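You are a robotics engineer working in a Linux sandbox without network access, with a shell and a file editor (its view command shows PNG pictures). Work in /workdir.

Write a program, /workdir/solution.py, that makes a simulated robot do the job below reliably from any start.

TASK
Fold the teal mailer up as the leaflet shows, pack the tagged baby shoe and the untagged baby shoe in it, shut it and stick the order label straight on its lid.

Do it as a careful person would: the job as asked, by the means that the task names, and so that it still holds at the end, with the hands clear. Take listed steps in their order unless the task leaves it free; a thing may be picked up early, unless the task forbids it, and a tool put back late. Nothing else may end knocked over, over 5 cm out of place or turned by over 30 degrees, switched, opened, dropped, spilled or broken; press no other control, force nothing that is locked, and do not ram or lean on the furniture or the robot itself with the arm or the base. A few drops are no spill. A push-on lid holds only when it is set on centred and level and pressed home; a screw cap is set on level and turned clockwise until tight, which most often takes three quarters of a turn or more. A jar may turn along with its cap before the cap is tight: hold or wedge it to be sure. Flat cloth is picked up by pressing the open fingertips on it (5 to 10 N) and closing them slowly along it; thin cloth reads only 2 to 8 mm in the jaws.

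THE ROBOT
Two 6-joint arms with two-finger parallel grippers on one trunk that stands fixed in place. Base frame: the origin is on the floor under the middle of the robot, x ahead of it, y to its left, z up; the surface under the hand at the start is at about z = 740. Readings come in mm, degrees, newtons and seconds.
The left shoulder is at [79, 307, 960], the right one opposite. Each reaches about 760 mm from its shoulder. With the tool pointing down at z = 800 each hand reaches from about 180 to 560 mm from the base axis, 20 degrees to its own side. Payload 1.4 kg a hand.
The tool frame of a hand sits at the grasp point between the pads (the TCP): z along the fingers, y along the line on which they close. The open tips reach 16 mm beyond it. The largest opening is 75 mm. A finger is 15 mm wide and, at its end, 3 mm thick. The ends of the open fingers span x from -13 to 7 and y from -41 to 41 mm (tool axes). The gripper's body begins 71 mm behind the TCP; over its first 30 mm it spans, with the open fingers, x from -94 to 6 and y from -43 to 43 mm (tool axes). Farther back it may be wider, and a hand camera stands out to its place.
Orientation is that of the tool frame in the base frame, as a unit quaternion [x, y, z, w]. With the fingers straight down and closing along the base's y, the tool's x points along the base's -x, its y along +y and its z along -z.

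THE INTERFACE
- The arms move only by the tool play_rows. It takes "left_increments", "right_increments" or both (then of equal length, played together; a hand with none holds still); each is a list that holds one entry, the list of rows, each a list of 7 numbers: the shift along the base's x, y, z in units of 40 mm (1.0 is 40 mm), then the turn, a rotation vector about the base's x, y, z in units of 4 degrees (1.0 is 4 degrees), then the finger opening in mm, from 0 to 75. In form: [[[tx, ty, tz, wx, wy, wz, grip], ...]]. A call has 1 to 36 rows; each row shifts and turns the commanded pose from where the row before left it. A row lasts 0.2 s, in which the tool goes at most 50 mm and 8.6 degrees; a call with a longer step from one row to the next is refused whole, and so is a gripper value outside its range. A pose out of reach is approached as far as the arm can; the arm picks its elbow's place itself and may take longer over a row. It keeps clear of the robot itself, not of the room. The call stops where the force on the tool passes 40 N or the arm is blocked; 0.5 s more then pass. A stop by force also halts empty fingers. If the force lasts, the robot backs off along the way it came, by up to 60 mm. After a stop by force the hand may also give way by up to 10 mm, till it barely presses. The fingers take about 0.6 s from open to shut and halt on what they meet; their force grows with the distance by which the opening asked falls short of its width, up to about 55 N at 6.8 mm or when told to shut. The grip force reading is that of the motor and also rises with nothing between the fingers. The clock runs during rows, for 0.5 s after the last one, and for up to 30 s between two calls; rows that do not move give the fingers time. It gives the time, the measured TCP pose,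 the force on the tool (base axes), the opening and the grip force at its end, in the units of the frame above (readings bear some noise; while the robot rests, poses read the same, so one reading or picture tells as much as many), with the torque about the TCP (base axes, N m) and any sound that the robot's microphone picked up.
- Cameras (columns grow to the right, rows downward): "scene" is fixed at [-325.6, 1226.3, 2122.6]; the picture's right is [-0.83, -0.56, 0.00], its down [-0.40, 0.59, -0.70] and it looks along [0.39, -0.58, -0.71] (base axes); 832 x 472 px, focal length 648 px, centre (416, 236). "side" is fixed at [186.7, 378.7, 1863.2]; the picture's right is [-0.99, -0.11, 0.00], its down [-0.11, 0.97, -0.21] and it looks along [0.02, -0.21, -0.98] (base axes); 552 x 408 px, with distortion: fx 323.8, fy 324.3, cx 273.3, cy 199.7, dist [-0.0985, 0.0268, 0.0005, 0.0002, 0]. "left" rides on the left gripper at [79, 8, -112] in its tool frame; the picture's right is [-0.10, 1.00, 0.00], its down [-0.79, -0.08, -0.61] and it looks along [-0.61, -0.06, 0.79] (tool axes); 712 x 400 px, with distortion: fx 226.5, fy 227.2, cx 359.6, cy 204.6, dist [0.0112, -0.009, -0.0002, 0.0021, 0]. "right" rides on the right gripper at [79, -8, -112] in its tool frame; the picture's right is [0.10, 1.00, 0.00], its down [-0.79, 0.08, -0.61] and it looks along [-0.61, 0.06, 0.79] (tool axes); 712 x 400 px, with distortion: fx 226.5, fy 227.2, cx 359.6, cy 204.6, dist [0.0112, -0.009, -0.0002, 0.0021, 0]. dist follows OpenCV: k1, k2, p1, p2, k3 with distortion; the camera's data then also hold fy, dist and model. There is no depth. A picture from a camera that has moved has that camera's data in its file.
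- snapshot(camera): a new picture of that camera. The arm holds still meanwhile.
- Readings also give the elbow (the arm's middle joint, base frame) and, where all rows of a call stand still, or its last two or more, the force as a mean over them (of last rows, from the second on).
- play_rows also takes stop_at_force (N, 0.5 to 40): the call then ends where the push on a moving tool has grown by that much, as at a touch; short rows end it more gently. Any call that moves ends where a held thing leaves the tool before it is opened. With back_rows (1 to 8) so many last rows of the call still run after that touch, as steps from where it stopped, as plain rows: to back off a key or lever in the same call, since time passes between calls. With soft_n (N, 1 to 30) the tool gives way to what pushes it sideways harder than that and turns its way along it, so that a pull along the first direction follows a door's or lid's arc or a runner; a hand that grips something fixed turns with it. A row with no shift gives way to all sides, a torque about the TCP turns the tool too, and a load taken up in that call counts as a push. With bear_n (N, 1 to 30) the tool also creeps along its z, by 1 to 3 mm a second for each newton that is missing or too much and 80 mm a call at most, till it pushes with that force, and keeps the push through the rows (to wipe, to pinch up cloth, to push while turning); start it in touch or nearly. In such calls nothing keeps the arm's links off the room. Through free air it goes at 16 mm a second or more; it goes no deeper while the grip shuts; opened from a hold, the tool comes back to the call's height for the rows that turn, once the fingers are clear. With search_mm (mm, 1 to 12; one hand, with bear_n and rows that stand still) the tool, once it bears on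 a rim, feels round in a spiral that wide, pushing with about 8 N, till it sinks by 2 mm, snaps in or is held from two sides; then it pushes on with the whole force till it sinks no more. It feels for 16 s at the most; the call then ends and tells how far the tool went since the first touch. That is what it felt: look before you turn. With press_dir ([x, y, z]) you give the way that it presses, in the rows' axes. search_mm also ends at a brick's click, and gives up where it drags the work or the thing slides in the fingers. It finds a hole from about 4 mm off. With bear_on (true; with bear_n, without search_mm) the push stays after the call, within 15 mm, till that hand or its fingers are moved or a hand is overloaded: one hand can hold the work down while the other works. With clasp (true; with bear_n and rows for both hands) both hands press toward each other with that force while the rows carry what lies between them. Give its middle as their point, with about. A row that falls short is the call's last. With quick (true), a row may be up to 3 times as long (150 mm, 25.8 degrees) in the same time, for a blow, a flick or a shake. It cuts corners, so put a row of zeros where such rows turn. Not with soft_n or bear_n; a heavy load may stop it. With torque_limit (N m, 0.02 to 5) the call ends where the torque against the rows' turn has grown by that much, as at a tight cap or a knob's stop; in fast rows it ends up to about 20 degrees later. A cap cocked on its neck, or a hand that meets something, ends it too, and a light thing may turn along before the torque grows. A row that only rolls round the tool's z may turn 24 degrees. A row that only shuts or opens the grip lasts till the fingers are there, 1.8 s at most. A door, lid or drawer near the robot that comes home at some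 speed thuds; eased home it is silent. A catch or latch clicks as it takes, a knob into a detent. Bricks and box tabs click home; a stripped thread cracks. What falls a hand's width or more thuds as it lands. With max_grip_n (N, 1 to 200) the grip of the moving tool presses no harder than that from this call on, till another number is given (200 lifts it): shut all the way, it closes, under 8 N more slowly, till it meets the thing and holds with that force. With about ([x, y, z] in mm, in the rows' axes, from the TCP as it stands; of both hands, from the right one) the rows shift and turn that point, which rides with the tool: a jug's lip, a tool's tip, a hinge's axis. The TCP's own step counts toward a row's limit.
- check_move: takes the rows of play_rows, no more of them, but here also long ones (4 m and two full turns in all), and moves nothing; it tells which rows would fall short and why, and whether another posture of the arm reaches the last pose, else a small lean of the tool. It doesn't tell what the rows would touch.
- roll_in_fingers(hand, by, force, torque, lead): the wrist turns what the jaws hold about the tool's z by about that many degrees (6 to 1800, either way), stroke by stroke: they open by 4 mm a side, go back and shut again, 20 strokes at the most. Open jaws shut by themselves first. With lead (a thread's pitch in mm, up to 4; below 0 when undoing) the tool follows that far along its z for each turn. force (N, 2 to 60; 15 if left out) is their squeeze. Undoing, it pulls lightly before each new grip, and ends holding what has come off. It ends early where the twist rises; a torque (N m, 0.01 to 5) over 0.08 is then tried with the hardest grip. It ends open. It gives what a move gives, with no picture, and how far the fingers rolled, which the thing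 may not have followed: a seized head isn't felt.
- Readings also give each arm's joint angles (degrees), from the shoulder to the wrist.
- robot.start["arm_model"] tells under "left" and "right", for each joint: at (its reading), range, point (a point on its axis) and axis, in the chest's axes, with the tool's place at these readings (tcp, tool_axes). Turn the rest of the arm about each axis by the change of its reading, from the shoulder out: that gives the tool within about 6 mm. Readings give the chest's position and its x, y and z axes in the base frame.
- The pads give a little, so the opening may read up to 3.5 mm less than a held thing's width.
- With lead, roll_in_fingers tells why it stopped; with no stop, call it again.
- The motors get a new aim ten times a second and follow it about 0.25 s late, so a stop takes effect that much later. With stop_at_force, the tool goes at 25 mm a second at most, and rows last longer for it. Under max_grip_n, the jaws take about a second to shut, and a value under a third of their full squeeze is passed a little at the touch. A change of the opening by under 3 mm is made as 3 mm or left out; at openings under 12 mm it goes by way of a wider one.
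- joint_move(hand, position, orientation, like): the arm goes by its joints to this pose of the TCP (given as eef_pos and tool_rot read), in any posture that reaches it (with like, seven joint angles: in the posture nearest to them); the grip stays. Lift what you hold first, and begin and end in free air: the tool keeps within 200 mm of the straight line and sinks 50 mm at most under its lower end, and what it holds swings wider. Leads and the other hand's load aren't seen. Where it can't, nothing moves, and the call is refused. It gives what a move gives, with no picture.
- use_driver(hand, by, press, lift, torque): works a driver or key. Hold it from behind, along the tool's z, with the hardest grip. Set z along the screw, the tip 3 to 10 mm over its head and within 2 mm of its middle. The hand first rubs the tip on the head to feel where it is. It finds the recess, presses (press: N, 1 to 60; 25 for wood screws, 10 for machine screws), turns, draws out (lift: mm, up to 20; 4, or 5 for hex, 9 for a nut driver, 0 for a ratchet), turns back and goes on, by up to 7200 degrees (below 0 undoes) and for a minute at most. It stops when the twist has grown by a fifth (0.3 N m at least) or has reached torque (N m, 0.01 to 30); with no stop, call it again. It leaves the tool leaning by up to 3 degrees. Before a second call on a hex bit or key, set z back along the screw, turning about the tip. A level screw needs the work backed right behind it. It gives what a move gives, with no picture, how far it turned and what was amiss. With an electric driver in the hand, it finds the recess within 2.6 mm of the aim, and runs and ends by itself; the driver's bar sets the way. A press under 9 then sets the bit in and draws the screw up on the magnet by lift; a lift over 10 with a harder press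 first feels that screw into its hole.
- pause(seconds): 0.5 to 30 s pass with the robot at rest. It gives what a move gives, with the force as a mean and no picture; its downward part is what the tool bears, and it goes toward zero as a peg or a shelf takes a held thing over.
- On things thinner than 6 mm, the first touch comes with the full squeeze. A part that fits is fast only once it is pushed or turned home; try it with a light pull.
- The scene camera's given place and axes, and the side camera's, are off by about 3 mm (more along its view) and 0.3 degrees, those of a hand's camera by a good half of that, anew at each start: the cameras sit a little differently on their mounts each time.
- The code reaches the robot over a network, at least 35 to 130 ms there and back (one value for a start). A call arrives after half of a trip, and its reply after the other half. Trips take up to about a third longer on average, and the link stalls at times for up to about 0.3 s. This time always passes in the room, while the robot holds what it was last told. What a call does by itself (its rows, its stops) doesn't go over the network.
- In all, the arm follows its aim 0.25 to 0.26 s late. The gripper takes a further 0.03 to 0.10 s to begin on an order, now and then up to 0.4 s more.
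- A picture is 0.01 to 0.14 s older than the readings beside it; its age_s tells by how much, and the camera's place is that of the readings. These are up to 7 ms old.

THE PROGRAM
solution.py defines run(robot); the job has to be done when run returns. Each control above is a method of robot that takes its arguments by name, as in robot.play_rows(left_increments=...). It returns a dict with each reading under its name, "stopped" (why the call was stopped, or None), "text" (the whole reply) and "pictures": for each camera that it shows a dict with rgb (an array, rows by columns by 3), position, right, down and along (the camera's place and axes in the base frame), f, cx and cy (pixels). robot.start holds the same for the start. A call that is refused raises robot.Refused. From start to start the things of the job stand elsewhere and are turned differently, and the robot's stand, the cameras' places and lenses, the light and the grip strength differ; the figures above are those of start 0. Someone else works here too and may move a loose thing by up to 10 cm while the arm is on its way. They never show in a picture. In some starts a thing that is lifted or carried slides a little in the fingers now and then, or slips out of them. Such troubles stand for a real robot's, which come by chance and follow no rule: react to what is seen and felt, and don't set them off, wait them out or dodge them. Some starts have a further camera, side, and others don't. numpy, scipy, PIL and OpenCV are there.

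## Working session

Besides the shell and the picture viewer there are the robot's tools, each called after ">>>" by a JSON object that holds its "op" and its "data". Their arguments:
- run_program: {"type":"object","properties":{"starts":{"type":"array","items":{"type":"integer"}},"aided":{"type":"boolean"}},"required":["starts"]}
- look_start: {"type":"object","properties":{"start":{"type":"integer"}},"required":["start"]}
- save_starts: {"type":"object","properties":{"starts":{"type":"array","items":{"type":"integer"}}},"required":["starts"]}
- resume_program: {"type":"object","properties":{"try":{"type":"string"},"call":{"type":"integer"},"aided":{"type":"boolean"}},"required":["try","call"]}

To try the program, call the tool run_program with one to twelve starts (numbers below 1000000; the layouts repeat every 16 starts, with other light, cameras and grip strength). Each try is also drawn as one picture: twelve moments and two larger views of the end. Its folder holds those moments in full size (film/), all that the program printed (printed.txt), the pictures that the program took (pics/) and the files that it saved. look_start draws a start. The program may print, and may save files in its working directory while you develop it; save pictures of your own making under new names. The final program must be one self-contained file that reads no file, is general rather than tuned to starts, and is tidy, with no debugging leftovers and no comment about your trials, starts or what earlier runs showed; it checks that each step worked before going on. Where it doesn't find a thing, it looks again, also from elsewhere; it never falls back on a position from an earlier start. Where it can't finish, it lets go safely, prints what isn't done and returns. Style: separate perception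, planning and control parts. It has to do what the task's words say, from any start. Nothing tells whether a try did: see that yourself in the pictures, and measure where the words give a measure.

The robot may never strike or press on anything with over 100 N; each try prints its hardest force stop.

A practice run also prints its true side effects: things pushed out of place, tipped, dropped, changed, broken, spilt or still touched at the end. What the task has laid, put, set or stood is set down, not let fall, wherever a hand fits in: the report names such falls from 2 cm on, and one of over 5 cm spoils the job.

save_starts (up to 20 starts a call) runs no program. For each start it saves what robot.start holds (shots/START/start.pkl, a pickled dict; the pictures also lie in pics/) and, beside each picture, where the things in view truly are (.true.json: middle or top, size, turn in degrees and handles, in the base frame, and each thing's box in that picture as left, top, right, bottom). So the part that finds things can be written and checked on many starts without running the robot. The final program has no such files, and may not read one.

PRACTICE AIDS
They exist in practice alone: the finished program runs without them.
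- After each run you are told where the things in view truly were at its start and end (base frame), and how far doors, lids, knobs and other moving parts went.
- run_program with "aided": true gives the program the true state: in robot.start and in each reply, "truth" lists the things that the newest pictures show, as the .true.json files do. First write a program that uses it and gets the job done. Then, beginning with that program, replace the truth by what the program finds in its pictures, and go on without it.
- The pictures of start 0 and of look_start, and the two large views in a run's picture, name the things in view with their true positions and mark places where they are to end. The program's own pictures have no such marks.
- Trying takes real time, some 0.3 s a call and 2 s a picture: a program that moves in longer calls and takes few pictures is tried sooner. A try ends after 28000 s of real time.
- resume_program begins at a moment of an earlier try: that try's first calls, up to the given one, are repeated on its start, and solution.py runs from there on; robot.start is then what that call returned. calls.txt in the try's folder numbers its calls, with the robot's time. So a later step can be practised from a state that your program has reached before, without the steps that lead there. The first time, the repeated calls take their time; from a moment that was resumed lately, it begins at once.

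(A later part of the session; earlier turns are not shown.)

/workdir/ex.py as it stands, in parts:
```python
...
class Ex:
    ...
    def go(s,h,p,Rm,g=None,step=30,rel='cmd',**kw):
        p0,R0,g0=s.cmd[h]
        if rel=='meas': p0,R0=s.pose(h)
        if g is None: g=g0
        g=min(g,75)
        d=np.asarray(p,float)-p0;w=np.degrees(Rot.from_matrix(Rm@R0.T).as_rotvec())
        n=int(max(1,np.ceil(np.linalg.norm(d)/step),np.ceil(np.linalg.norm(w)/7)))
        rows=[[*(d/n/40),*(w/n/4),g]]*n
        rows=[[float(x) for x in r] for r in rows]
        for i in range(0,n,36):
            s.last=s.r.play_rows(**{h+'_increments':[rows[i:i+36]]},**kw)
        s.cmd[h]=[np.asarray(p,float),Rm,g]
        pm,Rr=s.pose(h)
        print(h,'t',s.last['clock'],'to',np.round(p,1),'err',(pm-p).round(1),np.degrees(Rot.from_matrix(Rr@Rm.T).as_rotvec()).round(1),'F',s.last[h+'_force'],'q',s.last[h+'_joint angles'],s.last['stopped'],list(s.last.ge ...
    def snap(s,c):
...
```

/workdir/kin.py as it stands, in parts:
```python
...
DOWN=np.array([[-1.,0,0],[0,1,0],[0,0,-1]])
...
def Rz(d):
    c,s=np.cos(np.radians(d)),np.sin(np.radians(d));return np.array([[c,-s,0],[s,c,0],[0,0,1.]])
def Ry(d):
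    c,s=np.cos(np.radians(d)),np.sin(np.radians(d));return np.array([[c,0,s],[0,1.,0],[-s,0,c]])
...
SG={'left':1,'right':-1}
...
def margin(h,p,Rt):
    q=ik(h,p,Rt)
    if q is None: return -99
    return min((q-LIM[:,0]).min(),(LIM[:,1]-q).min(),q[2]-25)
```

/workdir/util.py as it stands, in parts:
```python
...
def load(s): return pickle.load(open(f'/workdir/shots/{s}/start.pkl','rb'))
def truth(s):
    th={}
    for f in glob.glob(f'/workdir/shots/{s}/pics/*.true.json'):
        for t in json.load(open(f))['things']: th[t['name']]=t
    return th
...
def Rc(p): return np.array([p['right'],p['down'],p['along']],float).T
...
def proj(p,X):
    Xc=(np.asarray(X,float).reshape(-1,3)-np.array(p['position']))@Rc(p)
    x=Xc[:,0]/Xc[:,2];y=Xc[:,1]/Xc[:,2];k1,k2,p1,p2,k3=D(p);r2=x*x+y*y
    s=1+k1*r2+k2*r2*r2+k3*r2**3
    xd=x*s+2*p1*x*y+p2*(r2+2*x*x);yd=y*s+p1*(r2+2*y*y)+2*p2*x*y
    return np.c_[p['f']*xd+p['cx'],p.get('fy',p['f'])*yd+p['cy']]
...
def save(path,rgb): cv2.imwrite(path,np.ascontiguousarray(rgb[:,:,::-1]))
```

```bash
cd /workdir; python3 -c "
from util import *
fs=sorted(glob.glob('runs/004_start0/pics/*right.png'))[1:]
ims=[cv2.resize((255*(cv2.imread(f)[::-1,::-1][120:330,230:480]/255.)**.6).astype(np.uint8),None,fx=2,fy=2,interpolation=cv2.INTER_CUBIC) for f in fs]
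cv2.imwrite('tmp/o.png',np.vstack([np.hstack([ims[0],ims[1],ims[4]]),np.hstack([ims[5],ims[6],ims[9]])]))
"
```

```text
(no output)
```

View /workdir/tmp/o.png

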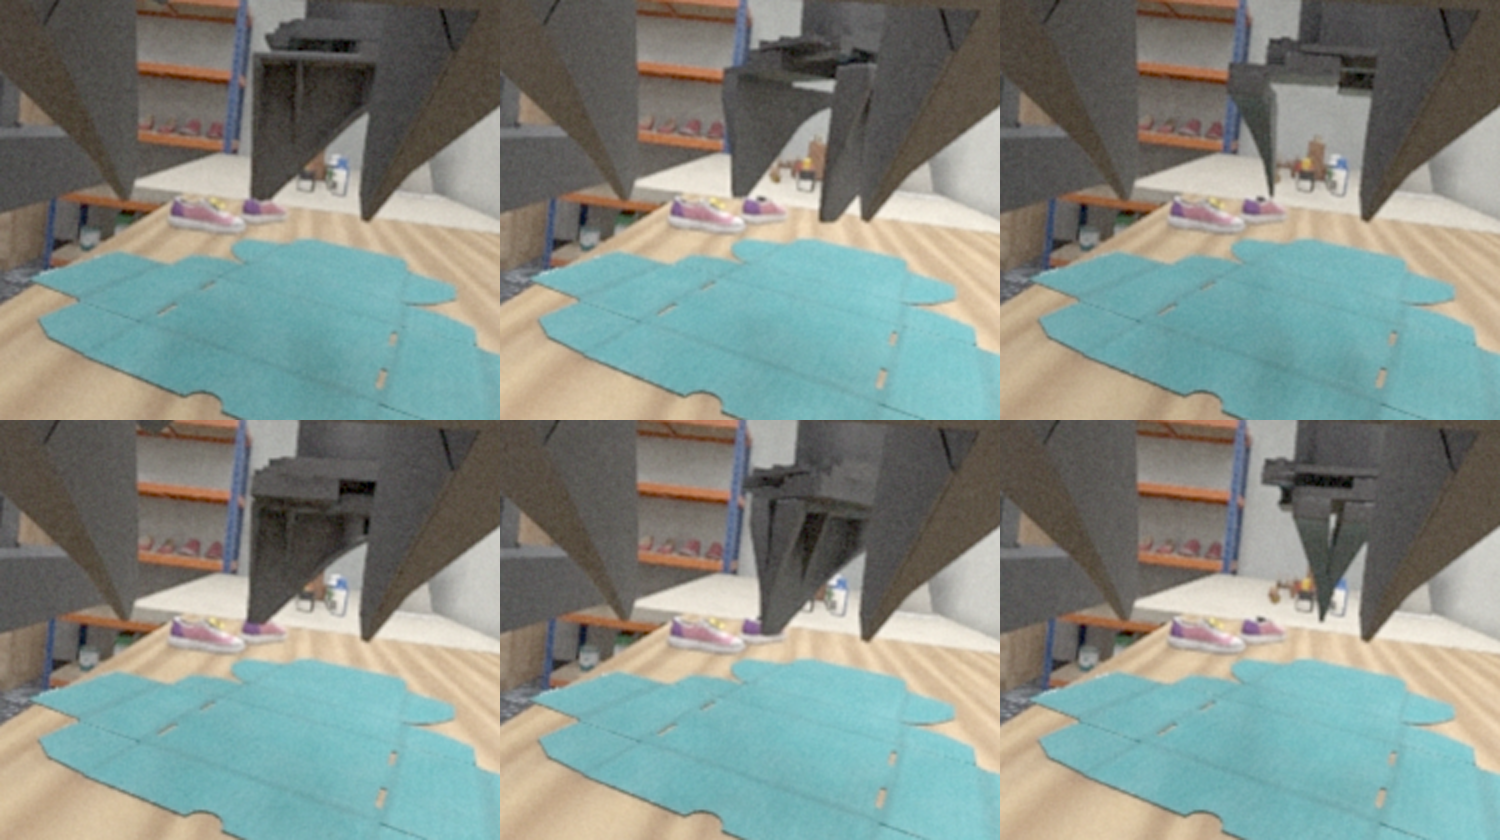

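```bash
cd /workdir; cat > tmp/meas.py <<'EOF'
import sys;sys.path.insert(0,'/workdir')
from util import *;from kin import *
k=2.5
U,V=np.meshgrid(np.arange(-225,225,1/k),np.arange(310,-135,-1/k))
def rect(p,c,yaw):
    X=np.c_[U.ravel(),V.ravel(),0*U.ravel()]@Rz(yaw).T+[c[0],c[1],741.7]
    uv=proj(p,X).astype(np.float32)
    return cv2.remap(p['rgb'],uv[:,0].reshape(U.shape),uv[:,1].reshape(U.shape),cv2.INTER_CUBIC)
def tealness(im):
    f=im.astype(np.float32);return np.clip(((f[...,1]+f[...,2])/2-f[...,0])/(f.sum(2)/3+30),-.3,.3)
ims=[]
for s in (2,8,12,9,7,11,1,3,5):
    t=truth(s)['teal mailer'];ims.append(rect(load(s)['pictures']['scene'],t['centre'],t['yaw']))
ref=np.median([tealness(i) for i in ims],axis=0).astype(np.float32);ref=(ref+ref[:,::-1])/2
for it in range(2):
    out=[]
    for im in ims:
        W=np.eye(2,3,dtype=np.float32)
        _,W=cv2.findTransformECC(ref,tealness(im),W,cv2.MOTION_EUCLIDEAN,(3,50,1e-5),None,5)
        o=cv2.warpAffine(im,W,U.shape[::-1],flags=cv2.INTER_LINEAR|cv2.WARP_INVERSE_MAP);out+= [o,o[:,::-1]]
    m=np.median(out,axis=0).astype(np.uint8);ref=tealness(m)
np.save('tmp/ref.npy',m)
m=m.copy()
for x in range(-220,221,20):
    cv2.putText(m,str(x),(int((x+225)*k)-10,12),0,.35,(0,0,0))
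    for y in range(-120,301,20): cv2.circle(m,(int(round((x+225)*k)),int(round((310-y)*k))),1,(255,0,0),-1)
for y in range(-120,301,20): cv2.putText(m,str(y),(int(205*k),int((310-y)*k)+4),0,.35,(0,0,0))
save('tmp/o.png',m[:,int(195*k):])
c=max(cv2.findContours((ref>0.0).astype(np.uint8),cv2.RETR_EXTERNAL,cv2.CHAIN_APPROX_NONE)[0],key=len)
a=cv2.approxPolyDP(c,1.3,True)[:,0]
print([(round(x/k-225,1),round(310-y/k,1)) for x,y in a.tolist() if x/k>=224])
EOF
python3 tmp/meas.py
```

```text
[(-0.6, -109.2), (4.2, -110.4), (8.6, -114.0), (8.2, -114.4), (11.4, -120.0), (16.2, -120.8), (20.6, -120.4), (22.6, -121.2), (31.0, -121.2), (34.6, -120.4), (49.8, -120.8), (55.8, -120.0), (58.6, -120.4), (59.4, -119.6), (62.2, -120.0), (60.2, -120.8), (81.8, -120.8), (83.8, -119.6), (87.8, -119.6), (88.2, -118.8), (91.0, -118.8), (92.2, -118.0), (100.6, -118.4), (106.6, -117.2), (110.2, -117.6), (111.0, -116.8), (113.0, -117.2), (117.8, -116.0), (119.8, -114.4), (129.0, -110.4), (141.0, -102.4), (140.6, -100.8), (142.2, -98.8), (141.0, -94.8), (141.0, -88.4), (141.8, -88.0), (141.0, -85.2), (141.4, -72.0), (140.6, -68.8), (141.0, -66.4), (139.8, -64.4), (142.2, -63.6), (144.2, -60.8), (149.0, -59.6), (162.6, -58.8), (169.8, -59.2), (177.8, -58.0), (186.6, -58.4), (191.4, -57.2), (195.8, -58.0), (202.6, -57.2), (204.2, -55.6), (205.4, -52.4), (204.6, -48.4), (205.8, -47.2), (206.2, -44.0), (207.0, -43.2), (205.8, -42.0), (206.6, -40.0), (206.6, -36.8), (205.8, -36.8), (206.6, -32.0), (205.8, -27.2), (207.0, -24.8), (206.2, -24.8), (207.0, -20.8), (205.4, -19.2), (205.8, -16.8), (205.0, -14.4), (205.0, 8.8), (205.8, 14.0), (205.0, 14.4), (204.6, 16.4), (206.2, 17.6), (206.2, 19.2), (205.0, 19.6), (207.0, 22.8), (206.2, 23.2), (206.2, 25.2), (205.8, 24.4), (205.4, 26.8), (206.6, 26.4), (207.0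, 27.2), (205.8, 28.8), (207.0, 33.2), (206.2, 37.2), (207.4, 39.6), (206.2, 41.2), (207.0, 43.2), (205.8, 45.2), (206.2, 47.2), (205.0, 49.6), (205.4, 53.2), (204.6, 56.0), (202.6, 57.6), (198.6, 58.4), (171.0, 60.0), (162.2, 59.6), (147.0, 60.4), (139.8, 66.0), (141.4, 70.0), (141.0, 76.8), (141.8, 78.8), (141.8, 94.8), (141.0, 97.6), (141.4, 101.2), (140.2, 104.4), (127.4, 112.0), (124.2, 112.8), (115.8, 117.6), (89.4, 119.2), (85.8, 120.0), (83.8, 121.6), (83.8, 122.4), (86.6, 124.8), (97.8, 130.8), (108.6, 141.6), (114.6, 151.2), (117.8, 154.8), (123.0, 165.2), (125.0, 167.6), (125.0, 169.6), (127.8, 174.0), (128.6, 176.8), (127.8, 181.2), (128.2, 207.6), (127.4, 218.4), (124.6, 222.4), (121.0, 224.0), (107.8, 227.6), (105.8, 229.2), (94.2, 232.4), (89.0, 235.2), (83.4, 236.8), (80.2, 238.4), (74.6, 244.8), (73.4, 249.2), (73.4, 258.0), (74.2, 260.8), (73.4, 260.8), (73.0, 262.8), (73.8, 263.6), (73.8, 273.2), (71.4, 283.6), (69.8, 286.4), (64.6, 292.0), (61.0, 294.0), (51.8, 296.4), (8.6, 296.4), (0.2, 295.6)]
```

View /workdir/tmp/o.png

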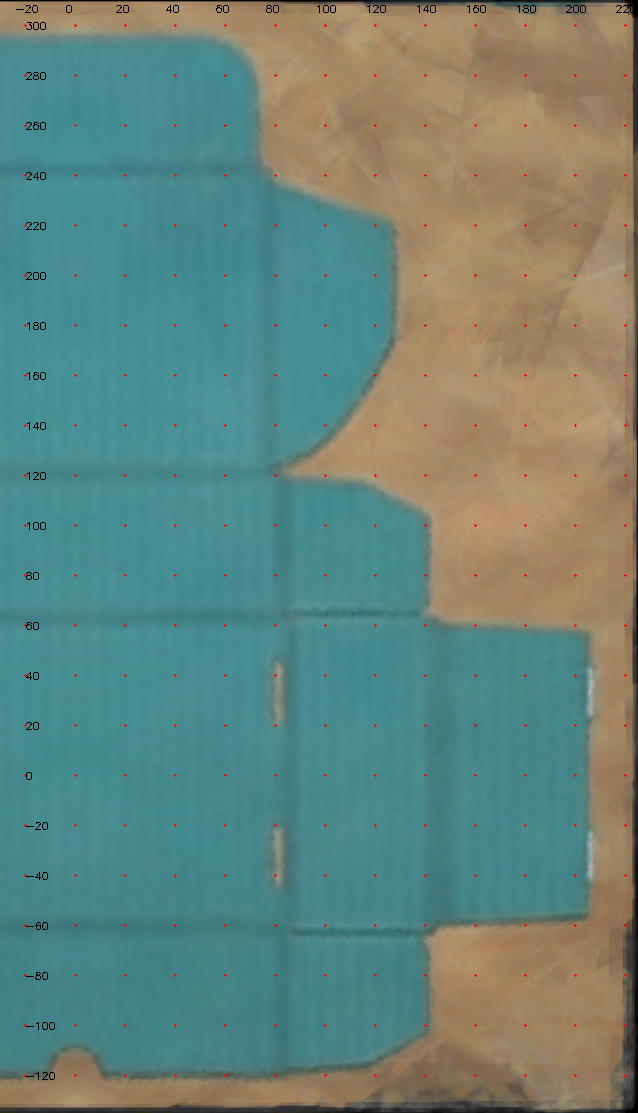

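```bash
cd /workdir; python3 -c "
from util import *;from kin import *
np.set_printoptions(suppress=True,precision=2,linewidth=150)
acc={}
T=[truth(s) for s in range(16)]
def items(th):
    for n,t in th.items():
        if 'moves' in t:
            yield n+' c',t['centre']; yield n+' p',t['pivot']
            if 'handles' in t: yield n+' h',t['handles'][0]
    yield 'base',th['teal mailer']['centre']
poses=[(np.array(t['teal mailer']['centre']),t['teal mailer']['yaw']) for t in T]
for it in range(5):
    acc={}
    for th,(c,y) in zip(T,poses):
        for n,p in items(th): acc.setdefault(n,[]).append(Rz(-y)@(np.array(p)-c))
    M={n:np.mean(v,0) for n,v in acc.items()}
    for i,th in enumerate(T):
        A=np.array([M[n][:2] for n,p in items(th)]);B=np.array([p[:2] for n,p in items(th)])
        a=(A-A.mean(0))@[1,1j];b=(B-B.mean(0))@[1,1j];y=np.degrees(np.angle((b*a.conj()).sum()))
        poses[i]=(np.r_[B.mean(0)-Rz(y)[:2,:2]@A.mean(0),741],y)
for n in sorted(M):
    if 'left' not in n or 1: print(n[12:],M[n][:2],len(acc[n]),end='; ')
pickle.dump(poses,open('tmp/poses.pkl','wb'));print(poses[0],poses[2],poses[3])
"
```

```text
 [-0.03  0.01] 16; back wall c [-0.11 91.07] 15; back wall p [-0.04 62.11] 15; front wall c [  0.33 -90.61] 13; front wall p [  0.05 -61.97] 13; left back ear c [-111.09   89.45] 7; left back ear h [-133.45   85.42] 7; left back ear p [-83.46  91.64] 7; left front ear c [-110.83  -89.77] 9; left front ear h [-133.25  -85.69] 9; left front ear p [-83.04 -91.53] 9; left inner wall c [-177.26   -0.41] 10; left inner wall h [-198.01   -0.32] 10; left inner wall p [-148.53   -0.27] 10; left lid wing c [-99.8 183.2] 5; left lid wing h [-119.88  196.67] 5; left lid wing p [-77.74 180.1 ] 5; left outer wall c [-115.12   -0.14] 12; left outer wall p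 [-85.88  -0.06] 12; left wall top c [-146.18   -0.17] 11; left wall top p [-143.84   -0.28] 11; lid c [ -0.12 180.92] 8; lid p [ -0.19 120.11] 8; right back ear c [110.88  89.8 ] 13; right back ear h [133.35  85.99] 13; right back ear p [82.99 91.77] 13; right front ear c [111.22 -89.31] 16; right front ear h [133.63 -85.27] 16; right front ear p [ 83.69 -91.27] 16; right inner wall c [177.14   0.34] 14; right inner wall h [198.02   0.47] 14; right inner wall p [148.72   0.39] 14; right lid wing c [ 99.2  183.54] 7; right lid wing h [119.01 196.78] 7; right lid wing p [ 77.03 180.2 ] 7; right outer wall c [115.03   0.4 ] 15; right outer wall p [85.88  0.1 ] 15; right wall top c [146.28   0.26] 14; right wall top p [144.     0.31] 14; tuck flap c [ -0.37 267.56] 6; tuck flap h [ -0.46 285.44] 6; tuck flap p [ -0.61 241.83] 6; (array([402.08, 170.03, 741.  ]), np.float64(-18.956605424725936)) (array([313.23,   6.61, 741.  ]), np.float64(-88.92957397494116)) (array([430.71, -42.96, 741.  ]), np.float64(-87.01989503960428))
```

```bash
cd /workdir; cat > flat.py <<'EOF'
from util import *;from kin import *
HALF=[(0,-108.8),(4.5,-109.7),(8.2,-112.2),(10.6,-115.8),(11.5,-120.1),(83.3,-120.1),(117,-117),(140.5,-103),(140.5,-64),(143.9,-62),(148.6,-59.6),(205.4,-56.8),(205.4,56.8),(148.6,59.6),(143.9,62),(140.5,64),(140.5,103),(117,117),(83.3,119.5),(80,121),(96,129),(108,141),(119,158),(127.5,176),(127.5,220),(77.4,238),(73.3,242),(73.3,273),(71,283),(64.5,291),(53,294.7),(0,294.7)]
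def outline(half=HALF):
    h=np.array(half,float);return np.vstack([h,h[-2:0:-1]*[-1,1]])
def samples(P,step=4):
    pts=[];nr=[];idx=[]
    for i,(a,b) in enumerate(zip(P,np.roll(P,-1,0))):
        L=np.linalg.norm(b-a)
        if L<6: continue
        t=(b-a)/L
        for s in np.linspace(2.5,L-2.5,max(1,int(L/step))): pts.append(a+t*s);nr.append([t[1],-t[0]]);idx.append((i,s/L))
    return np.array(pts),np.array(nr),np.array(idx)
def teal(im):
    f=im.astype(np.float32);return ((f[...,1]+f[...,2])/2-f[...,0])
def pr(p,Rw,t,X):
    q=dict(p);q['position']=t;q['right'],q['down'],q['along']=Rw.T;return proj(q,X)
def fitflat(p,Rw,t,spans=(25,16,10,6,4,3,3),P=None,ret=False):
    "camera pose (Rw,t) in the mailer frame"
    S,N,idx=samples(outline() if P is None else P);T=cv2.GaussianBlur(teal(p['rgb']),(0,0),.6);G=p['rgb'].astype(np.float32).sum(2)/3
    H,W=T.shape
    for span in spans:
        near=((t[:2]-S)*N).sum(1)>0
        X=np.c_[S,np.where(near,0.85,1.7)]
        ok=((X-t)@Rw[:,2])>30
        uv=pr(p,Rw,t,X);tn=pr(p,Rw,t,X+np.c_[-N[:,1],N[:,0],0*N[:,0]])-uv;n2=pr(p,Rw,t,X+np.c_[N,0*N[:,0]])-uv
        n=np.c_[tn[:,1],-tn[:,0]];n/=np.linalg.norm(n,axis=1,keepdims=True);n*=np.sign((n*n2).sum(1))[:,None]
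        s=np.arange(-span-3,span+3.01,.5)
        L=(uv[:,None]+n[:,None]*s[None,:,None]).astype(np.float32)
        ok&=(uv[:,0]>5)&(uv[:,0]<W-6)&(uv[:,1]>5)&(uv[:,1]<H-6)
        v=cv2.remap(T,L[...,0],L[...,1],cv2.INTER_LINEAR,borderMode=cv2.BORDER_REPLICATE)
        a,b=v[:,:-12],v[:,12:];g=(v[:,4:-8]-v[:,8:-4])*((a>15)&(b<-15))
        j=np.clip(g.argmax(1),1,g.shape[1]-2);r=np.arange(len(j));g0,g1,g2=g[r,j-1],g[r,j],g[r,j+1]
        ok&=(g1>10)&(g0>0)&(g2>0)
        off=s[j+6]+.5*np.clip(.5*(g0-g2)/(g0-2*g1+g2-1e-6),-1,1)
        tgt=(uv+n*off[:,None])[ok];Xo=X[ok];no=n[ok]
        if ok.sum()<20: return None
        for it in range(4):
            def res(d): return ((pr(p,Rot.from_rotvec(d[:3]).as_matrix()@Rw,t+d[3:],Xo)-tgt)*no).sum(1)
            r0=res(np.zeros(6));J=np.array([(res(np.eye(6)[i]*1e-4)-r0)/1e-4 for i in range(6)]).T
            w=1/(1+(r0/(span/5))**2)
            d=-np.linalg.solve(J.T@(J*w[:,None])+np.diag([100]*3+[.003]*3),J.T@(w*r0))
            Rw=Rot.from_rotvec(d[:3]).as_matrix()@Rw;t=t+d[3:]
    if ret: return Rw,t,idx[ok],r0,(n2*n).sum(1)[ok]
    return Rw,t,ok.sum(),np.median(abs(r0))
CAMT={'left':np.array([79,8,-112.]),'right':np.array([79,-8,-112.])}
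EOF
cat > tmp/t1.py <<'EOF'
import sys;sys.path.insert(0,'/workdir')
from flat import *
np.set_printoptions(suppress=True,precision=1,linewidth=170)
poses=pickle.load(open('tmp/poses.pkl','rb'))
def ev(h,rd,p,s,tag=''):
    c,y=poses[s];c=np.r_[c[:2],740];Rm=Rz(y)
    r=fitflat(p,Rm.T@Rc(p),Rm.T@(np.array(p['position'])-c))
    if r is None or r[2]<60: return
    Rw,t=Rm@r[0],Rm@r[1]+c
    dR=Rw@Rc(p).T;tcp=np.array(rd[h+'_eef_pos']);tt=t+dR@(tcp-p['position'])
    q=np.array(rd[h+'_joint angles'])[[0,1,3,4,5,6]];Rt=dR@Rot.from_quat(rd[h+'_tool_rot']).as_matrix()
    qq=ik(h,tt,Rt)
    print(s,h[0],r[2],round(r[3],2),'tcp',tcp.round(),'dtcp',tt-tcp,'drot',np.degrees(Rot.from_matrix(dR).as_rotvec()),'dq',None if qq is None else qq-q)
for run in ('002','003','004'):
    for c,rd,r in pickle.load(open(f'runs/{run}_start0/log.pkl','rb')):
        if c in('left','right'): ev(c,rd,r['pictures'][c],0)
for s in range(16):
    d=load(s)
    for h in ('left','right'): ev(h,d,d['pictures'][h],s)
EOF
python3 tmp/t1.py
```

```text
0 r 322 0.14 tcp [ 302. -249.  998.] dtcp [-1.4  0.9 -1.1] drot [ 0.5 -1.   2.4] dq [ 0.4 -1.2  1.3 -1.3 -0.3 -2. ]
0 l 238 0.15 tcp [ 414.  245. 1000.] dtcp [3.2 2.2 1.5] drot [-0.1 -2.8 -3.2] dq [ 0.1 -2.2  2.5 -3.1  0.2 -3.1]
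0 l 149 0.23 tcp [516. 343. 989.] dtcp [2.3 2.9 5.1] drot [ 1.5 -2.4 -3.2] dq [-0.2 -1.8  2.2 -2.8 -0.4 -3.5]
0 l 166 0.19 tcp [496. 345. 886.] dtcp [2.8 2.3 4.5] drot [ 1.4 -2.5 -3.3] dq [-0.1 -1.7  2.1 -2.8 -0.5 -3.5]
0 l 118 0.19 tcp [514. 245. 993.] dtcp [0.5 3.1 5.1] drot [ 1.1 -2.9 -3.1] dq [-0.1 -2.9  3.9 -3.9 -0.3 -3.6]
0 l 174 0.21 tcp [494. 246. 886.] dtcp [2.2 3.  5.4] drot [ 1.  -2.4 -3.1] dq [-0.1 -1.8  2.  -2.7 -0.1 -3.4]
0 l 97 0.21 tcp [514. 147. 992.] dtcp [-4.1  0.9  4.6] drot [ 0.9 -3.5 -3.1] dq [ 0.6 -5.2  8.  -6.4  0.7 -3.2]
0 l 169 0.27 tcp [495. 146. 886.] dtcp [0.8 1.1 5.4] drot [ 0.8 -2.3 -3.1] dq [ 0.2 -2.1  2.5 -2.9  0.2 -3.3]
0 l 153 0.24 tcp [489.  49. 877.] dtcp [-1.6 -1.1  3.7] drot [ 0.8 -2.3 -3.2] dq [ 0.7 -2.3  3.6 -3.4  0.8 -3. ]
0 l 289 0.19 tcp [277. 243. 939.] dtcp [3.1 0.2 1.9] drot [ 0.  -2.8 -3.3] dq [ 0.7 -1.9  1.  -1.8  0.5 -2.7]
0 l 229 0.15 tcp [420. 206. 908.] dtcp [ 3.5 -0.1 -2. ] drot [-0.8 -3.1 -3.4] dq [ 0.5 -2.5  3.9 -4.4  0.5 -2.9]
0 l 188 0.17 tcp [460. 334. 861.] dtcp [ 4.4  1.1 -2.1] drot [-0.4 -3.  -3.4] dq [ 0.1 -3.   5.  -5.1 -0.1 -3.2]
0 l 198 0.14 tcp [379. 207. 804.] dtcp [3.  1.5 0.1] drot [-0.4 -2.8 -3.2] dq [ 0.3 -1.9  2.5 -3.4  0.5 -2.9]
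0 l 176 0.25 tcp [280. 227. 807.] dtcp [3.1 1.1 0.3] drot [-0.3 -2.9 -3.1] dq [ 0.5 -2.   1.9 -2.8  0.5 -2.7]
0 l 216 0.14 tcp [361. 484. 858.] dtcp [ 4.5  4.7 -0.7] drot [ 0.6 -2.8 -3.4] dq [-0.3 -1.5  2.  -3.3 -0.9 -3.8]
0 r 178 0.16 tcp [ 323. -205.  883.] dtcp [-1.8 -0.  -1.3] drot [ 0.4 -1.   2.1] dq [ 0.2 -1.   1.5 -1.5 -0.2 -1.9]
0 r 178 0.11 tcp [ 272. -206.  870.] dtcp [-0.5 -0.8 -0.8] drot [ 0.4 -0.8  2.3] dq [ 0.2 -0.8  0.9 -1.  -0.1 -2.1]
0 r 182 0.22 tcp [302. -58. 805.] dtcp [ 0.2 -1.3 -2.1] drot [ 0.3 -0.5  2.3] dq [ 0.  -0.1  0.7 -1.   0.  -2.2]
0 r 334 0.2 tcp [379. -40. 877.] dtcp [-2.4 -0.5 -1. ] drot [ 0.3 -2.5  1.5] dq [ 0.2 -1.1  2.1 -2.1  0.1 -1.9]
0 r 333 0.17 tcp [379. -40. 877.] dtcp [-2.2 -0.5 -1.1] drot [ 0.4 -2.5  1.5] dq [ 0.2 -1.1  2.1 -2.1  0.2 -1.9]
0 r 333 0.18 tcp [379. -40. 877.] dtcp [-2.2 -0.5 -1. ] drot [ 0.4 -2.5  1.5] dq [ 0.3 -1.1  2.1 -2.   0.2 -2. ]
0 r 335 0.17 tcp [379. -41. 877.] dtcp [-2.2 -0.6 -1. ] drot [ 0.4 -2.5  1.5] dq [ 0.2 -1.1  2.1 -1.9  0.1 -2. ]
0 r 332 0.17 tcp [379. -41. 877.] dtcp [-2.1 -0.5 -1.1] drot [ 0.3 -2.5  1.5] dq [ 0.2 -1.1  2.1 -1.9  0.1 -2. ]
0 l 155 0.28 tcp [422. 165. 856.] dtcp [ 5.7 -5.8  0.9] drot [-1.1 -2.4 -3.2] dq [ 0.6 -1.3  1.7 -3.1  0.2 -2.6]
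0 r 333 0.17 tcp [379. -41. 877.] dtcp [-2.1 -0.6 -1.1] drot [ 0.3 -2.5  1.5] dq [ 0.2 -1.1  2.1 -1.9  0.1 -2.1]
0 r 333 0.16 tcp [379. -41. 877.] dtcp [-2.2 -0.5 -1.1] drot [ 0.3 -2.5  1.5] dq [ 0.2 -1.1  2.1 -1.9  0.1 -2.1]
0 r 332 0.18 tcp [379. -41. 877.] dtcp [-2.  -0.5 -1.2] drot [ 0.3 -2.5  1.5] dq [ 0.1 -1.1  2.  -1.9  0.1 -2.2]
0 r 333 0.17 tcp [379. -41. 877.] dtcp [-2.  -0.6 -1.2] drot [ 0.3 -2.5  1.5] dq [ 0.1 -1.1  2.  -1.9  0.2 -2. ]
0 r 333 0.17 tcp [378. -41. 877.] dtcp [-2.  -0.5 -1.1] drot [ 0.3 -2.5  1.5] dq [ 0.3 -1.1  2.2 -2.2  0.1 -2. ]
0 l 167 0.28 tcp [420. 167. 856.] dtcp [ 4.9 -6.8  1.4] drot [-0.9 -2.5 -3.2] dq [ 0.8 -1.3  1.7 -3.   0.3 -2.5]
0 l 290 0.14 tcp [276. 402. 955.] dtcp [2.9 6.  1.1] drot [ 0.7 -2.7 -3.4] dq [-0.7 -1.8  1.1 -2.2 -0.4 -4. ]
0 r 286 0.17 tcp [270.  39. 956.] dtcp [-0.7  0.7 -2.5] drot [ 0.2 -0.3  2.4] dq [ 0.3  0.1  0.3 -0.7  0.2 -2. ]
1 l 187 0.16 tcp [306. 255. 956.] dtcp [-0.5 -1.   7.1] drot [ 2.   4.6 -3.2] dq [ 1.4  4.2 -5.4  6.   1.3 -1.8]
1 r 200 0.2 tcp [271. -25. 956.] dtcp [-2.2  1.  -3.5] drot [-0.7 -2.7 -0.7] dq [ 1.4 -1.5  2.5 -2.3  2.5  2.1]
2 l 247 0.24 tcp [318. 235. 955.] dtcp [-0.7 -0.3  4.8] drot [ 2.  -1.9 -0.5] dq [ 1.5 -1.6  0.4 -0.3  2.4  0.9]
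2 r 262 0.17 tcp [270. -51. 955.] dtcp [-2.9  4.9 -0.8] drot [-0.6 -3.3  4.8] dq [ 2.6 -0.9  0.9 -1.8  2.8 -2.2]
3 l 297 0.22 tcp [313. 111. 956.] dtcp [ 2.  -1.9 -1.9] drot [-0.6 -1.2  4.8] dq [-0.4 -1.   1.6 -1.8  0.2  4.4]
3 r 301 0.2 tcp [ 351. -181.  956.] dtcp [ 1.2 -2.4  1.5] drot [-1.8  0.5  4.9] dq [ 0.8  1.2 -1.9  1.7  1.5 -4. ]
4 l 265 0.17 tcp [300. 146. 988.] dtcp [ 3.6  8.9 -0.1] drot [2.8 3.3 1.9] dq [-1.4  3.6 -3.7  4.3  0.9  0.5]
4 r 247 0.18 tcp [321. -86. 956.] dtcp [-0.2 -5.5 -0.6] drot [-1.5  1.8 -2. ] dq [-0.7  1.4 -1.5  2.4  0.2  1.2]
5 l 274 0.16 tcp [ 308.  290. 1032.] dtcp [-1.6  1.2  1. ] drot [-0.5  2.1 -0.2] dq [-0.5  1.7 -1.7  2.2 -0.5 -0.7]
5 r 254 0.13 tcp [270. -31. 956.] dtcp [ 0.4 -7.1 -1. ] drot [-2.4  0.7 -1.5] dq [-0.5  0.9 -0.8  2.2  1.1  1.1]
6 l 260 0.1 tcp [253. 477. 980.] dtcp [0.8 6.5 2.4] drot [ 1.  -1.5  0.4] dq [-1.  -0.5 -0.2 -1.  -0.1 -0.6]
6 r 270 0.14 tcp [ 300. -139.  988.] dtcp [-5.   8.  -1.4] drot [ 1.1 -3.9 -0.1] dq [ 2.2 -3.6  4.  -4.2  1.1  2.2]
7 l 191 0.09 tcp [198. 520. 987.] dtcp [ 3.5 -3.7  5.6] drot [-1.9  2.1 -2.2] dq [ 1.4  2.2 -3.2  3.8  0.4 -0.7]
7 r 274 0.14 tcp [274. -13. 957.] dtcp [-1.2  8.7 -2.4] drot [ 0.2 -2.7  1.3] dq [ 1.9 -0.2  0.5 -2.1  1.9  0.5]
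8 l 208 0.11 tcp [ 242.  484. 1016.] dtcp [  4.2 -10.1   1.8] drot [-2.1  1.4  1.1] dq [ 1.4  1.6 -1.8  2.6 -0.9  2.6]
8 r 250 0.17 tcp [ 319. -100.  979.] dtcp [-1.  -5.2 -5. ] drot [-1.4  0.8 -0.6] dq [-0.3  0.4  0.6  0.3  0.7  0.3]
9 l 259 0.2 tcp [ 294.  309. 1011.] dtcp [-0.5  0.1  5. ] drot [-0.2  3.3 -0.5] dq [-0.1  3.  -3.6  4.  -0.1 -0.6]
9 r 267 0.17 tcp [272.  -0. 956.] dtcp [ 1.7  0.3 -1.3] drot [-2. -1.  2.] dq [ 0.9  1.5 -2.2  1.6  2.2 -1.1]
10 l 204 0.18 tcp [330. 422. 956.] dtcp [0.2 3.6 1.8] drot [ 3.1 -2.4  1.3] dq [ 0.3 -2.7  2.6 -3.2  2.   1.6]
10 r 323 0.21 tcp [269.  50. 956.] dtcp [  7.3 -15.3  -4.9] drot [-4.3  3.4  1. ] dq [-1.9  4.4 -5.5  6.6 -0.  -3. ]
11 l 290 0.16 tcp [261. 472. 996.] dtcp [-2.4  8.7  1.9] drot [ 1.  -3.1 -0.9] dq [-2.1 -2.2  1.6 -2.4 -1.1 -3. ]
11 r 282 0.18 tcp [ 317. -102.  956.] dtcp [ 2.7 -4.4 -2.7] drot [-1.4  0.7  0.7] dq [-0.3  1.4 -1.1  1.1  0.8 -1.1]
12 l 215 0.14 tcp [270. 395. 955.] dtcp [ 2.3  0.7 -2.5] drot [ 1.   1.3 -4. ] dq [ 1.5  1.1 -0.3 -0.   1.3 -2.5]
12 r 270 0.11 tcp [270.  39. 955.] dtcp [-5.3  5.2 -0.8] drot [ 0.5 -0.9  0.7] dq [ 1.2 -0.6  0.9 -1.2  0.4  0.5]
13 l 282 0.15 tcp [291. 306. 978.] dtcp [1.6 2.  2.1] drot [-1.4  0.3 -0.5] dq [-1.2  0.6 -1.   0.7 -1.4 -1.6]
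13 r 260 0.19 tcp [271.  18. 980.] dtcp [ 3.2 -2.9 -5.1] drot [-2.  -1.3 -1.9] dq [0.1 0.5 0.2 0.2 2.2 2.1]
14 l 239 0.19 tcp [ 322.  226. 1018.] dtcp [-0.9 -3.8  2.1] drot [-1.  -0.9  1.4] dq [ 0.1 -1.   0.7 -0.8 -0.7  1.5]
14 r 272 0.15 tcp [264. -64. 991.] dtcp [ 0.   8.5 -3.6] drot [ 1.  -2.2  2.7] dq [ 1.6 -0.6  1.1 -2.9  0.7 -1.1]
15 l 275 0.19 tcp [375. 224. 956.] dtcp [-2.6  2.3  3.2] drot [ 2.3  2.  -0.1] dq [ 0.4  1.7 -2.5  3.4  1.7  0.5]
15 r 303 0.19 tcp [ 314. -118.  956.] dtcp [ 0.  -3.9  2.8] drot [-1.5  2.6  0.8] dq [-0.4  2.4 -3.4  3.9 -0.1 -1.3]
```

```bash
cd /workdir
cat > tmp/t2.py <<'EOF'
import sys;sys.path.insert(0,'/workdir')
from flat import *
from scipy.optimize import least_squares
np.set_printoptions(suppress=True,precision=2,linewidth=170)
MO={}
for h in ('left','right'):
    ts=[];Rs=[]
    for s in range(16):
        d=load(s);m=d['arm_model'][h];Rt=np.array(m['tool_axes']).T;p=d['pictures'][h]
        ts.append(Rt.T@(p['position']-np.array(d[h+'_eef_pos'])));Rs.append(Rt.T@Rc(p))
    MO[h]=(np.mean(ts,0),Rot.from_matrix(Rs).mean().as_matrix());print(h,MO[h][0],np.std(ts,0),np.round(Rot.from_matrix(MO[h][1]).as_quat(),5).tolist())
poses=pickle.load(open('tmp/poses.pkl','rb'))
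obs=[]
c,y=poses[0];c=np.r_[c[:2],740];Rm=Rz(y)
for run in ('002','003','004'):
    for k,(h,rd,r) in enumerate(pickle.load(open(f'runs/{run}_start0/log.pkl','rb'))):
        if h not in('left','right') or (run=='004' and h=='right' and k>0): continue
        p=r['pictures'][h]
        f=fitflat(p,Rm.T@Rc(p),Rm.T@(np.array(p['position'])-c),ret=True)
        if f is None or len(f[2])<90: continue
        P=outline();i=f[2][:,0].astype(int);X=P[i]+(np.roll(P,-1,0)[i]-P[i])*f[2][:,1:];X=np.c_[X,np.full(len(X),1.3)][::6]
        Rt=Rc(p)@MO[h][1].T;q=ik(h,p['position']-Rt@MO[h][0],Rt)
        obs.append((h,q,p,X,pr(p,f[0],f[1],X)))
def grav(h,q):
    p,Rt,L,_=fk(h,q,True);a=Rz(-SG[h]*q[0])@[1,0,0];r=[l@a for l in L];g=(p+Rt@[-44,0,-100])@a
    m=[(1.3,(r[0]+r[1])/2),(1.,(r[1]+r[2])/2),(.5,r[3]),(1.,g)]
    return np.array([0,sum(a*(b-r[0]) for a,b in m),sum(a*(b-r[1]) for a,b in m[1:]),sum(a*(b-r[2]) for a,b in m[2:]),0,0])*.00981
def res(x,sag,det=False):
    out=[]
    for h,q,p,X,uv in obs:
        a=x[3:18] if h=='left' else x[18:]
        t,Rt=fk(h,q+a[:6]+sag*grav(h,q)*np.r_[0,a[12:15],0,0]);Rw=Rt@Rot.from_rotvec(np.radians(a[9:12])).as_matrix()@MO[h][1];tc=t+Rt@(MO[h][0]+a[6:9])
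        e=pr(p,Rw,tc,X@Rz(x[2]).T+[x[0],x[1],740])-uv
        if det: print(h[0],np.sqrt((e**2).mean()).round(2),end=' ')
        out.append(e.ravel()/np.sqrt(len(e))*3)
    return np.concatenate(out+[x[3:]/np.array(([4]*6+[1.5]*3+[.17]*3+[.2]*3)*2)])
for sag in (0,1):
    r=least_squares(res,np.r_[c[:2],y,np.zeros(30)],args=(sag,));res(r.x,sag,True);print();print(r.x[:3],c,y);print(r.x[3:].reshape(2,-1))
EOF
python3 tmp/t2.py
```

```text
left [  79.43    8.56 -111.88] [1.36 1.11 0.15] [-0.21715, -0.23957, 0.701, 0.63566]
right [  78.61   -7.74 -112.9 ] [0.43 0.52 0.17] [-0.23946, -0.21724, 0.63571, 0.70095]
r 0.78 l 0.55 l 1.01 l 1.16 l 0.49 l 0.85 l 0.59 l 0.68 l 1.05 l 1.01 l 1.24 l 1.48 l 1.16 l 0.9 l 0.82 r 0.64 r 0.68 r 0.61 r 0.69 l 1.29 l 0.97 
[404.34 171.7  -18.69] [402.08 170.03 740.  ] -18.956605424725936
[[-0.12 -0.13  0.76 -2.34 -0.4  -3.25  0.32  1.29 -4.8  -0.49 -0.5  -0.03 -0.    0.    0.  ]
 [-0.46  0.82 -0.33 -0.51 -0.39 -3.02 -1.22  1.41  0.47 -0.4  -0.37 -0.04  0.    0.    0.  ]]
r 0.71 l 0.58 l 0.41 l 0.55 l 0.55 l 0.64 l 0.55 l 0.45 l 1.08 l 0.58 l 0.77 l 0.87 l 0.77 l 0.63 l 0.94 r 0.5 r 0.58 r 0.46 r 0.6 l 0.99 l 0.74 
[401.87 170.06 -19.07] [402.08 170.03 740.  ] -18.956605424725936
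[[ 0.32 -2.95  2.37 -2.5  -0.21 -3.18 -0.11  1.63  0.14 -0.33 -0.47 -0.04  0.16 -0.11  0.49]
 [-0.44 -1.37  1.17 -0.35 -0.21 -2.62 -0.27  2.02  2.07 -0.32 -0.14 -0.06  0.12 -0.12  0.06]]
```

```bash
cd /workdir; cat > tmp/t3.py <<'EOF'
import sys;sys.path.insert(0,'/workdir')
from flat import *
np.set_printoptions(suppress=True,precision=2,linewidth=170)
rows=[]
for h in ('left','right'):
    ims=[]
    for s in range(16):
        d=load(s);m=d['arm_model'][h];Rt=np.array(m['tool_axes']).T;p=d['pictures'][h]
        t=Rt.T@(p['position']-np.array(d[h+'_eef_pos']));Rm=Rt.T@Rc(p)
        if s==0:R0=Rm
        if s<8: print(h,s,t,np.degrees(Rot.from_matrix(Rm@R0.T).as_rotvec()),p['f'],p['fy'],p['cx'],p['cy'],p['dist'],d[h+'_width'])
        im=cv2.resize(p['rgb'][160:210,275:435],None,fx=4,fy=4,interpolation=cv2.INTER_CUBIC)
        for X in ([6,37.5,16],[6,-37.5,16],[-6,37.5,16],[-6,-37.5,16]):
            uv=(pr(p,Rm,t,[X])[0]-[275,160]+.5)*4-.5;cv2.circle(im,tuple(int(round(a)) for a in uv),2,(255,0,0),-1)
        ims.append(im)
    rows.append(np.vstack(ims[:5]))
save('tmp/o.png',np.hstack(rows))
EOF
python3 tmp/t3.py
```

```text
left 0 [  80.84    8.89 -111.45] [ 0.  0. -0.] 226.5 227.2 359.6 204.6 [ 0.01 -0.01 -0.    0.    0.  ] 75.1
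left 1 [  78.19    9.69 -111.93] [-0.06 -0.09 -0.13] 226.5 227.2 359.6 204.6 [ 0.01 -0.01 -0.    0.    0.  ] 75.0
left 2 [  79.53    9.85 -111.84] [-0.1   0.    0.09] 226.5 227.2 359.6 204.6 [ 0.01 -0.01 -0.    0.    0.  ] 75.0
left 3 [  79.56    6.18 -112.04] [-0.06  0.09 -0.11] 226.5 227.2 359.6 204.6 [ 0.01 -0.01 -0.    0.    0.  ] 75.0
left 4 [  79.96    9.17 -111.95] [-0.07 -0.01 -0.12] 226.5 227.2 359.6 204.6 [ 0.01 -0.01 -0.    0.    0.  ] 75.0
left 5 [  80.05    8.88 -111.89] [-0.17 -0.02 -0.12] 226.5 227.2 359.6 204.6 [ 0.01 -0.01 -0.    0.    0.  ] 75.0
left 6 [  79.5     9.47 -111.72] [-0.03 -0.07  0.01] 226.5 227.2 359.6 204.6 [ 0.01 -0.01 -0.    0.    0.  ] 75.0
left 7 [  79.81    9.24 -111.93] [-0.1   0.07 -0.04] 226.5 227.2 359.6 204.6 [ 0.01 -0.01 -0.    0.    0.  ] 75.0
right 0 [  78.28   -7.39 -112.91] [ 0.  0. -0.] 226.5 227.2 359.6 204.6 [ 0.01 -0.01 -0.    0.    0.  ] 75.1
right 1 [  78.44   -8.25 -113.05] [-0.07 -0.05 -0.14] 226.5 227.2 359.6 204.6 [ 0.01 -0.01 -0.    0.    0.  ] 75.0
right 2 [  78.06   -7.96 -112.91] [-0.12  0.    0.07] 226.5 227.2 359.6 204.6 [ 0.01 -0.01 -0.    0.    0.  ] 75.0
right 3 [  79.37   -7.22 -112.51] [-0.05  0.12 -0.1 ] 226.5 227.2 359.6 204.6 [ 0.01 -0.01 -0.    0.    0.  ] 75.0
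right 4 [  78.33   -7.91 -113.  ] [-0.09 -0.   -0.13] 226.5 227.2 359.6 204.6 [ 0.01 -0.01 -0.    0.    0.  ] 75.0
right 5 [  78.43   -7.5  -112.64] [-0.17 -0.   -0.12] 226.5 227.2 359.6 204.6 [ 0.01 -0.01 -0.    0.    0.  ] 75.0
right 6 [  78.34   -8.05 -113.08] [-0.05 -0.06  0.02] 226.5 227.2 359.6 204.6 [ 0.01 -0.01 -0.    0.    0.  ] 75.0
right 7 [  78.29   -7.68 -112.97] [-0.11  0.1  -0.03] 226.5 227.2 359.6 204.6 [ 0.01 -0.01 -0.    0.    0.  ] 75.0
```

View /workdir/tmp/o.png

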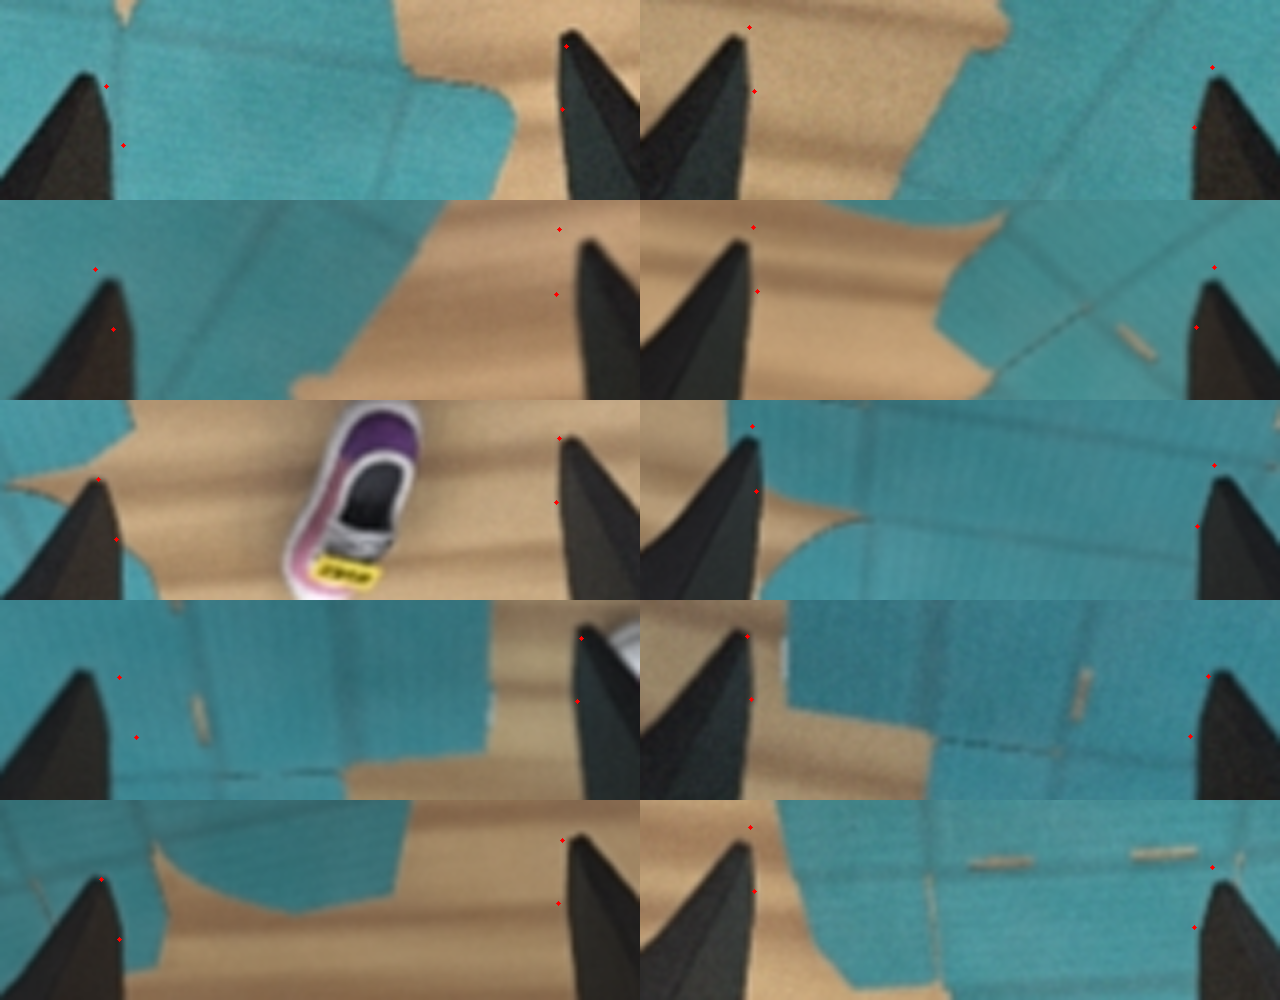

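```bash
cd /workdir; cat > ex.py <<'EOF'
import numpy as np, pickle, time, cv2
from kin import *
class Ex:
    def __init__(s,robot):
        s.r=robot;s.last=robot.start;s.log=[];s.moves=[]
        s.cmd={h:[np.array(s.last[h+'_eef_pos']),Rot.from_quat(s.last[h+'_tool_rot']).as_matrix(),s.last[h+'_width']] for h in('left','right')}
    def pose(s,h): return np.array(s.last[h+'_eef_pos']),Rot.from_quat(s.last[h+'_tool_rot']).as_matrix()
    def go(s,h,p,Rm,g=None,step=30,tag='',**kw):
        p0,R0,g0=s.cmd[h]
        if g is None: g=g0
        g=min(g,75)
        d=np.asarray(p,float)-p0;w=np.degrees(Rot.from_matrix(Rm@R0.T).as_rotvec())
        n=int(max(1,np.ceil(np.linalg.norm(d)/step),np.ceil(np.linalg.norm(w)/7)))
        rows=[[*(d/n/40),*(w/n/4),g]]*n
        rows=[[float(x) for x in r] for r in rows]
        for i in range(0,n,36):
            s.last=s.r.play_rows(**{h+'_increments':[rows[i:i+36]]},**kw)
        s.cmd[h]=[np.asarray(p,float),Rm,g]
        s.moves.append((tag,h,np.array(p,float),Rm,{k:v for k,v in s.last.items() if k!='pictures'}))
        if s.last['stopped'] or 'out of reach' in s.last['text']: print(tag,s.last['stopped'],[k for k in s.last if 'reach' in k])
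    def snap(s,c):
        r=s.r.snapshot(camera=c)
        s.log.append((c,{k:v for k,v in s.last.items() if k!='pictures'},r))
        return r
def pathok(h,p0,R0,p1,R1):
    w=Rot.from_matrix(R1@R0.T).as_rotvec()
    return all(margin(h,p0+(p1-p0)*t,Rot.from_rotvec(w*t).as_matrix()@R0)>3 for t in np.linspace(0.05,1,20))
EOF
cat > solution.py <<'EOF'
import sys,os
sys.path.insert(0,'/workdir')
from ex import *
def run(robot):
    e=Ex(robot);rng=np.random.default_rng(1)
    C=np.array([490,-40,740.])
    e.go('left',[300,400,950],DOWN)
    for h in ('right','left'):
        s=SG[h];n=0
        while n<22:
            yaw=-s*rng.uniform(-50,130);tilt=rng.uniform(0,50);az=-s*rng.uniform(-20,110)
            Rm=Rz(az)@Ry(-tilt)@Rz(yaw-az)@DOWN
            view=Rm@[-.35,0,.94]
            if view[2]>-.55: continue
            p=C+rng.uniform(-60,60,3)*[1,1,0]-view*rng.uniform(200,330)-Rm@[79,0,-112]
            if p[2]<790 or p[0]<250 or p[0]>560 or not pathok(h,*e.cmd[h][:2],p,Rm): continue
            e.go(h,p,Rm,tag='cal');e.snap(h);n+=1
        p=np.array([420,s*20-40,800.]);Rm=Rz(-s*60)@Ry(-20)@DOWN
        e.go(h,p+[0,0,60],Rm,0);e.go(h,p,Rm,0);e.snap(h)
        for ax in range(3):
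            for sg in [1]*6+[-1]*6:
                p=p+np.eye(3)[ax]*2*sg;e.go(h,p,Rm,tag='step')
        p[2]=765;e.go(h,p,Rm)
        for sg in [-1]*12+[1]*10:
            p=p+[0,0,3*sg];e.go(h,p,Rm,tag='press')
        e.go(h,p+[0,0,100],Rm,75)
        e.go(h,[300,s*330,950],DOWN)
    pickle.dump((e.log,e.moves),open('log.pkl','wb'))
EOF
```

```text
(no output)
```

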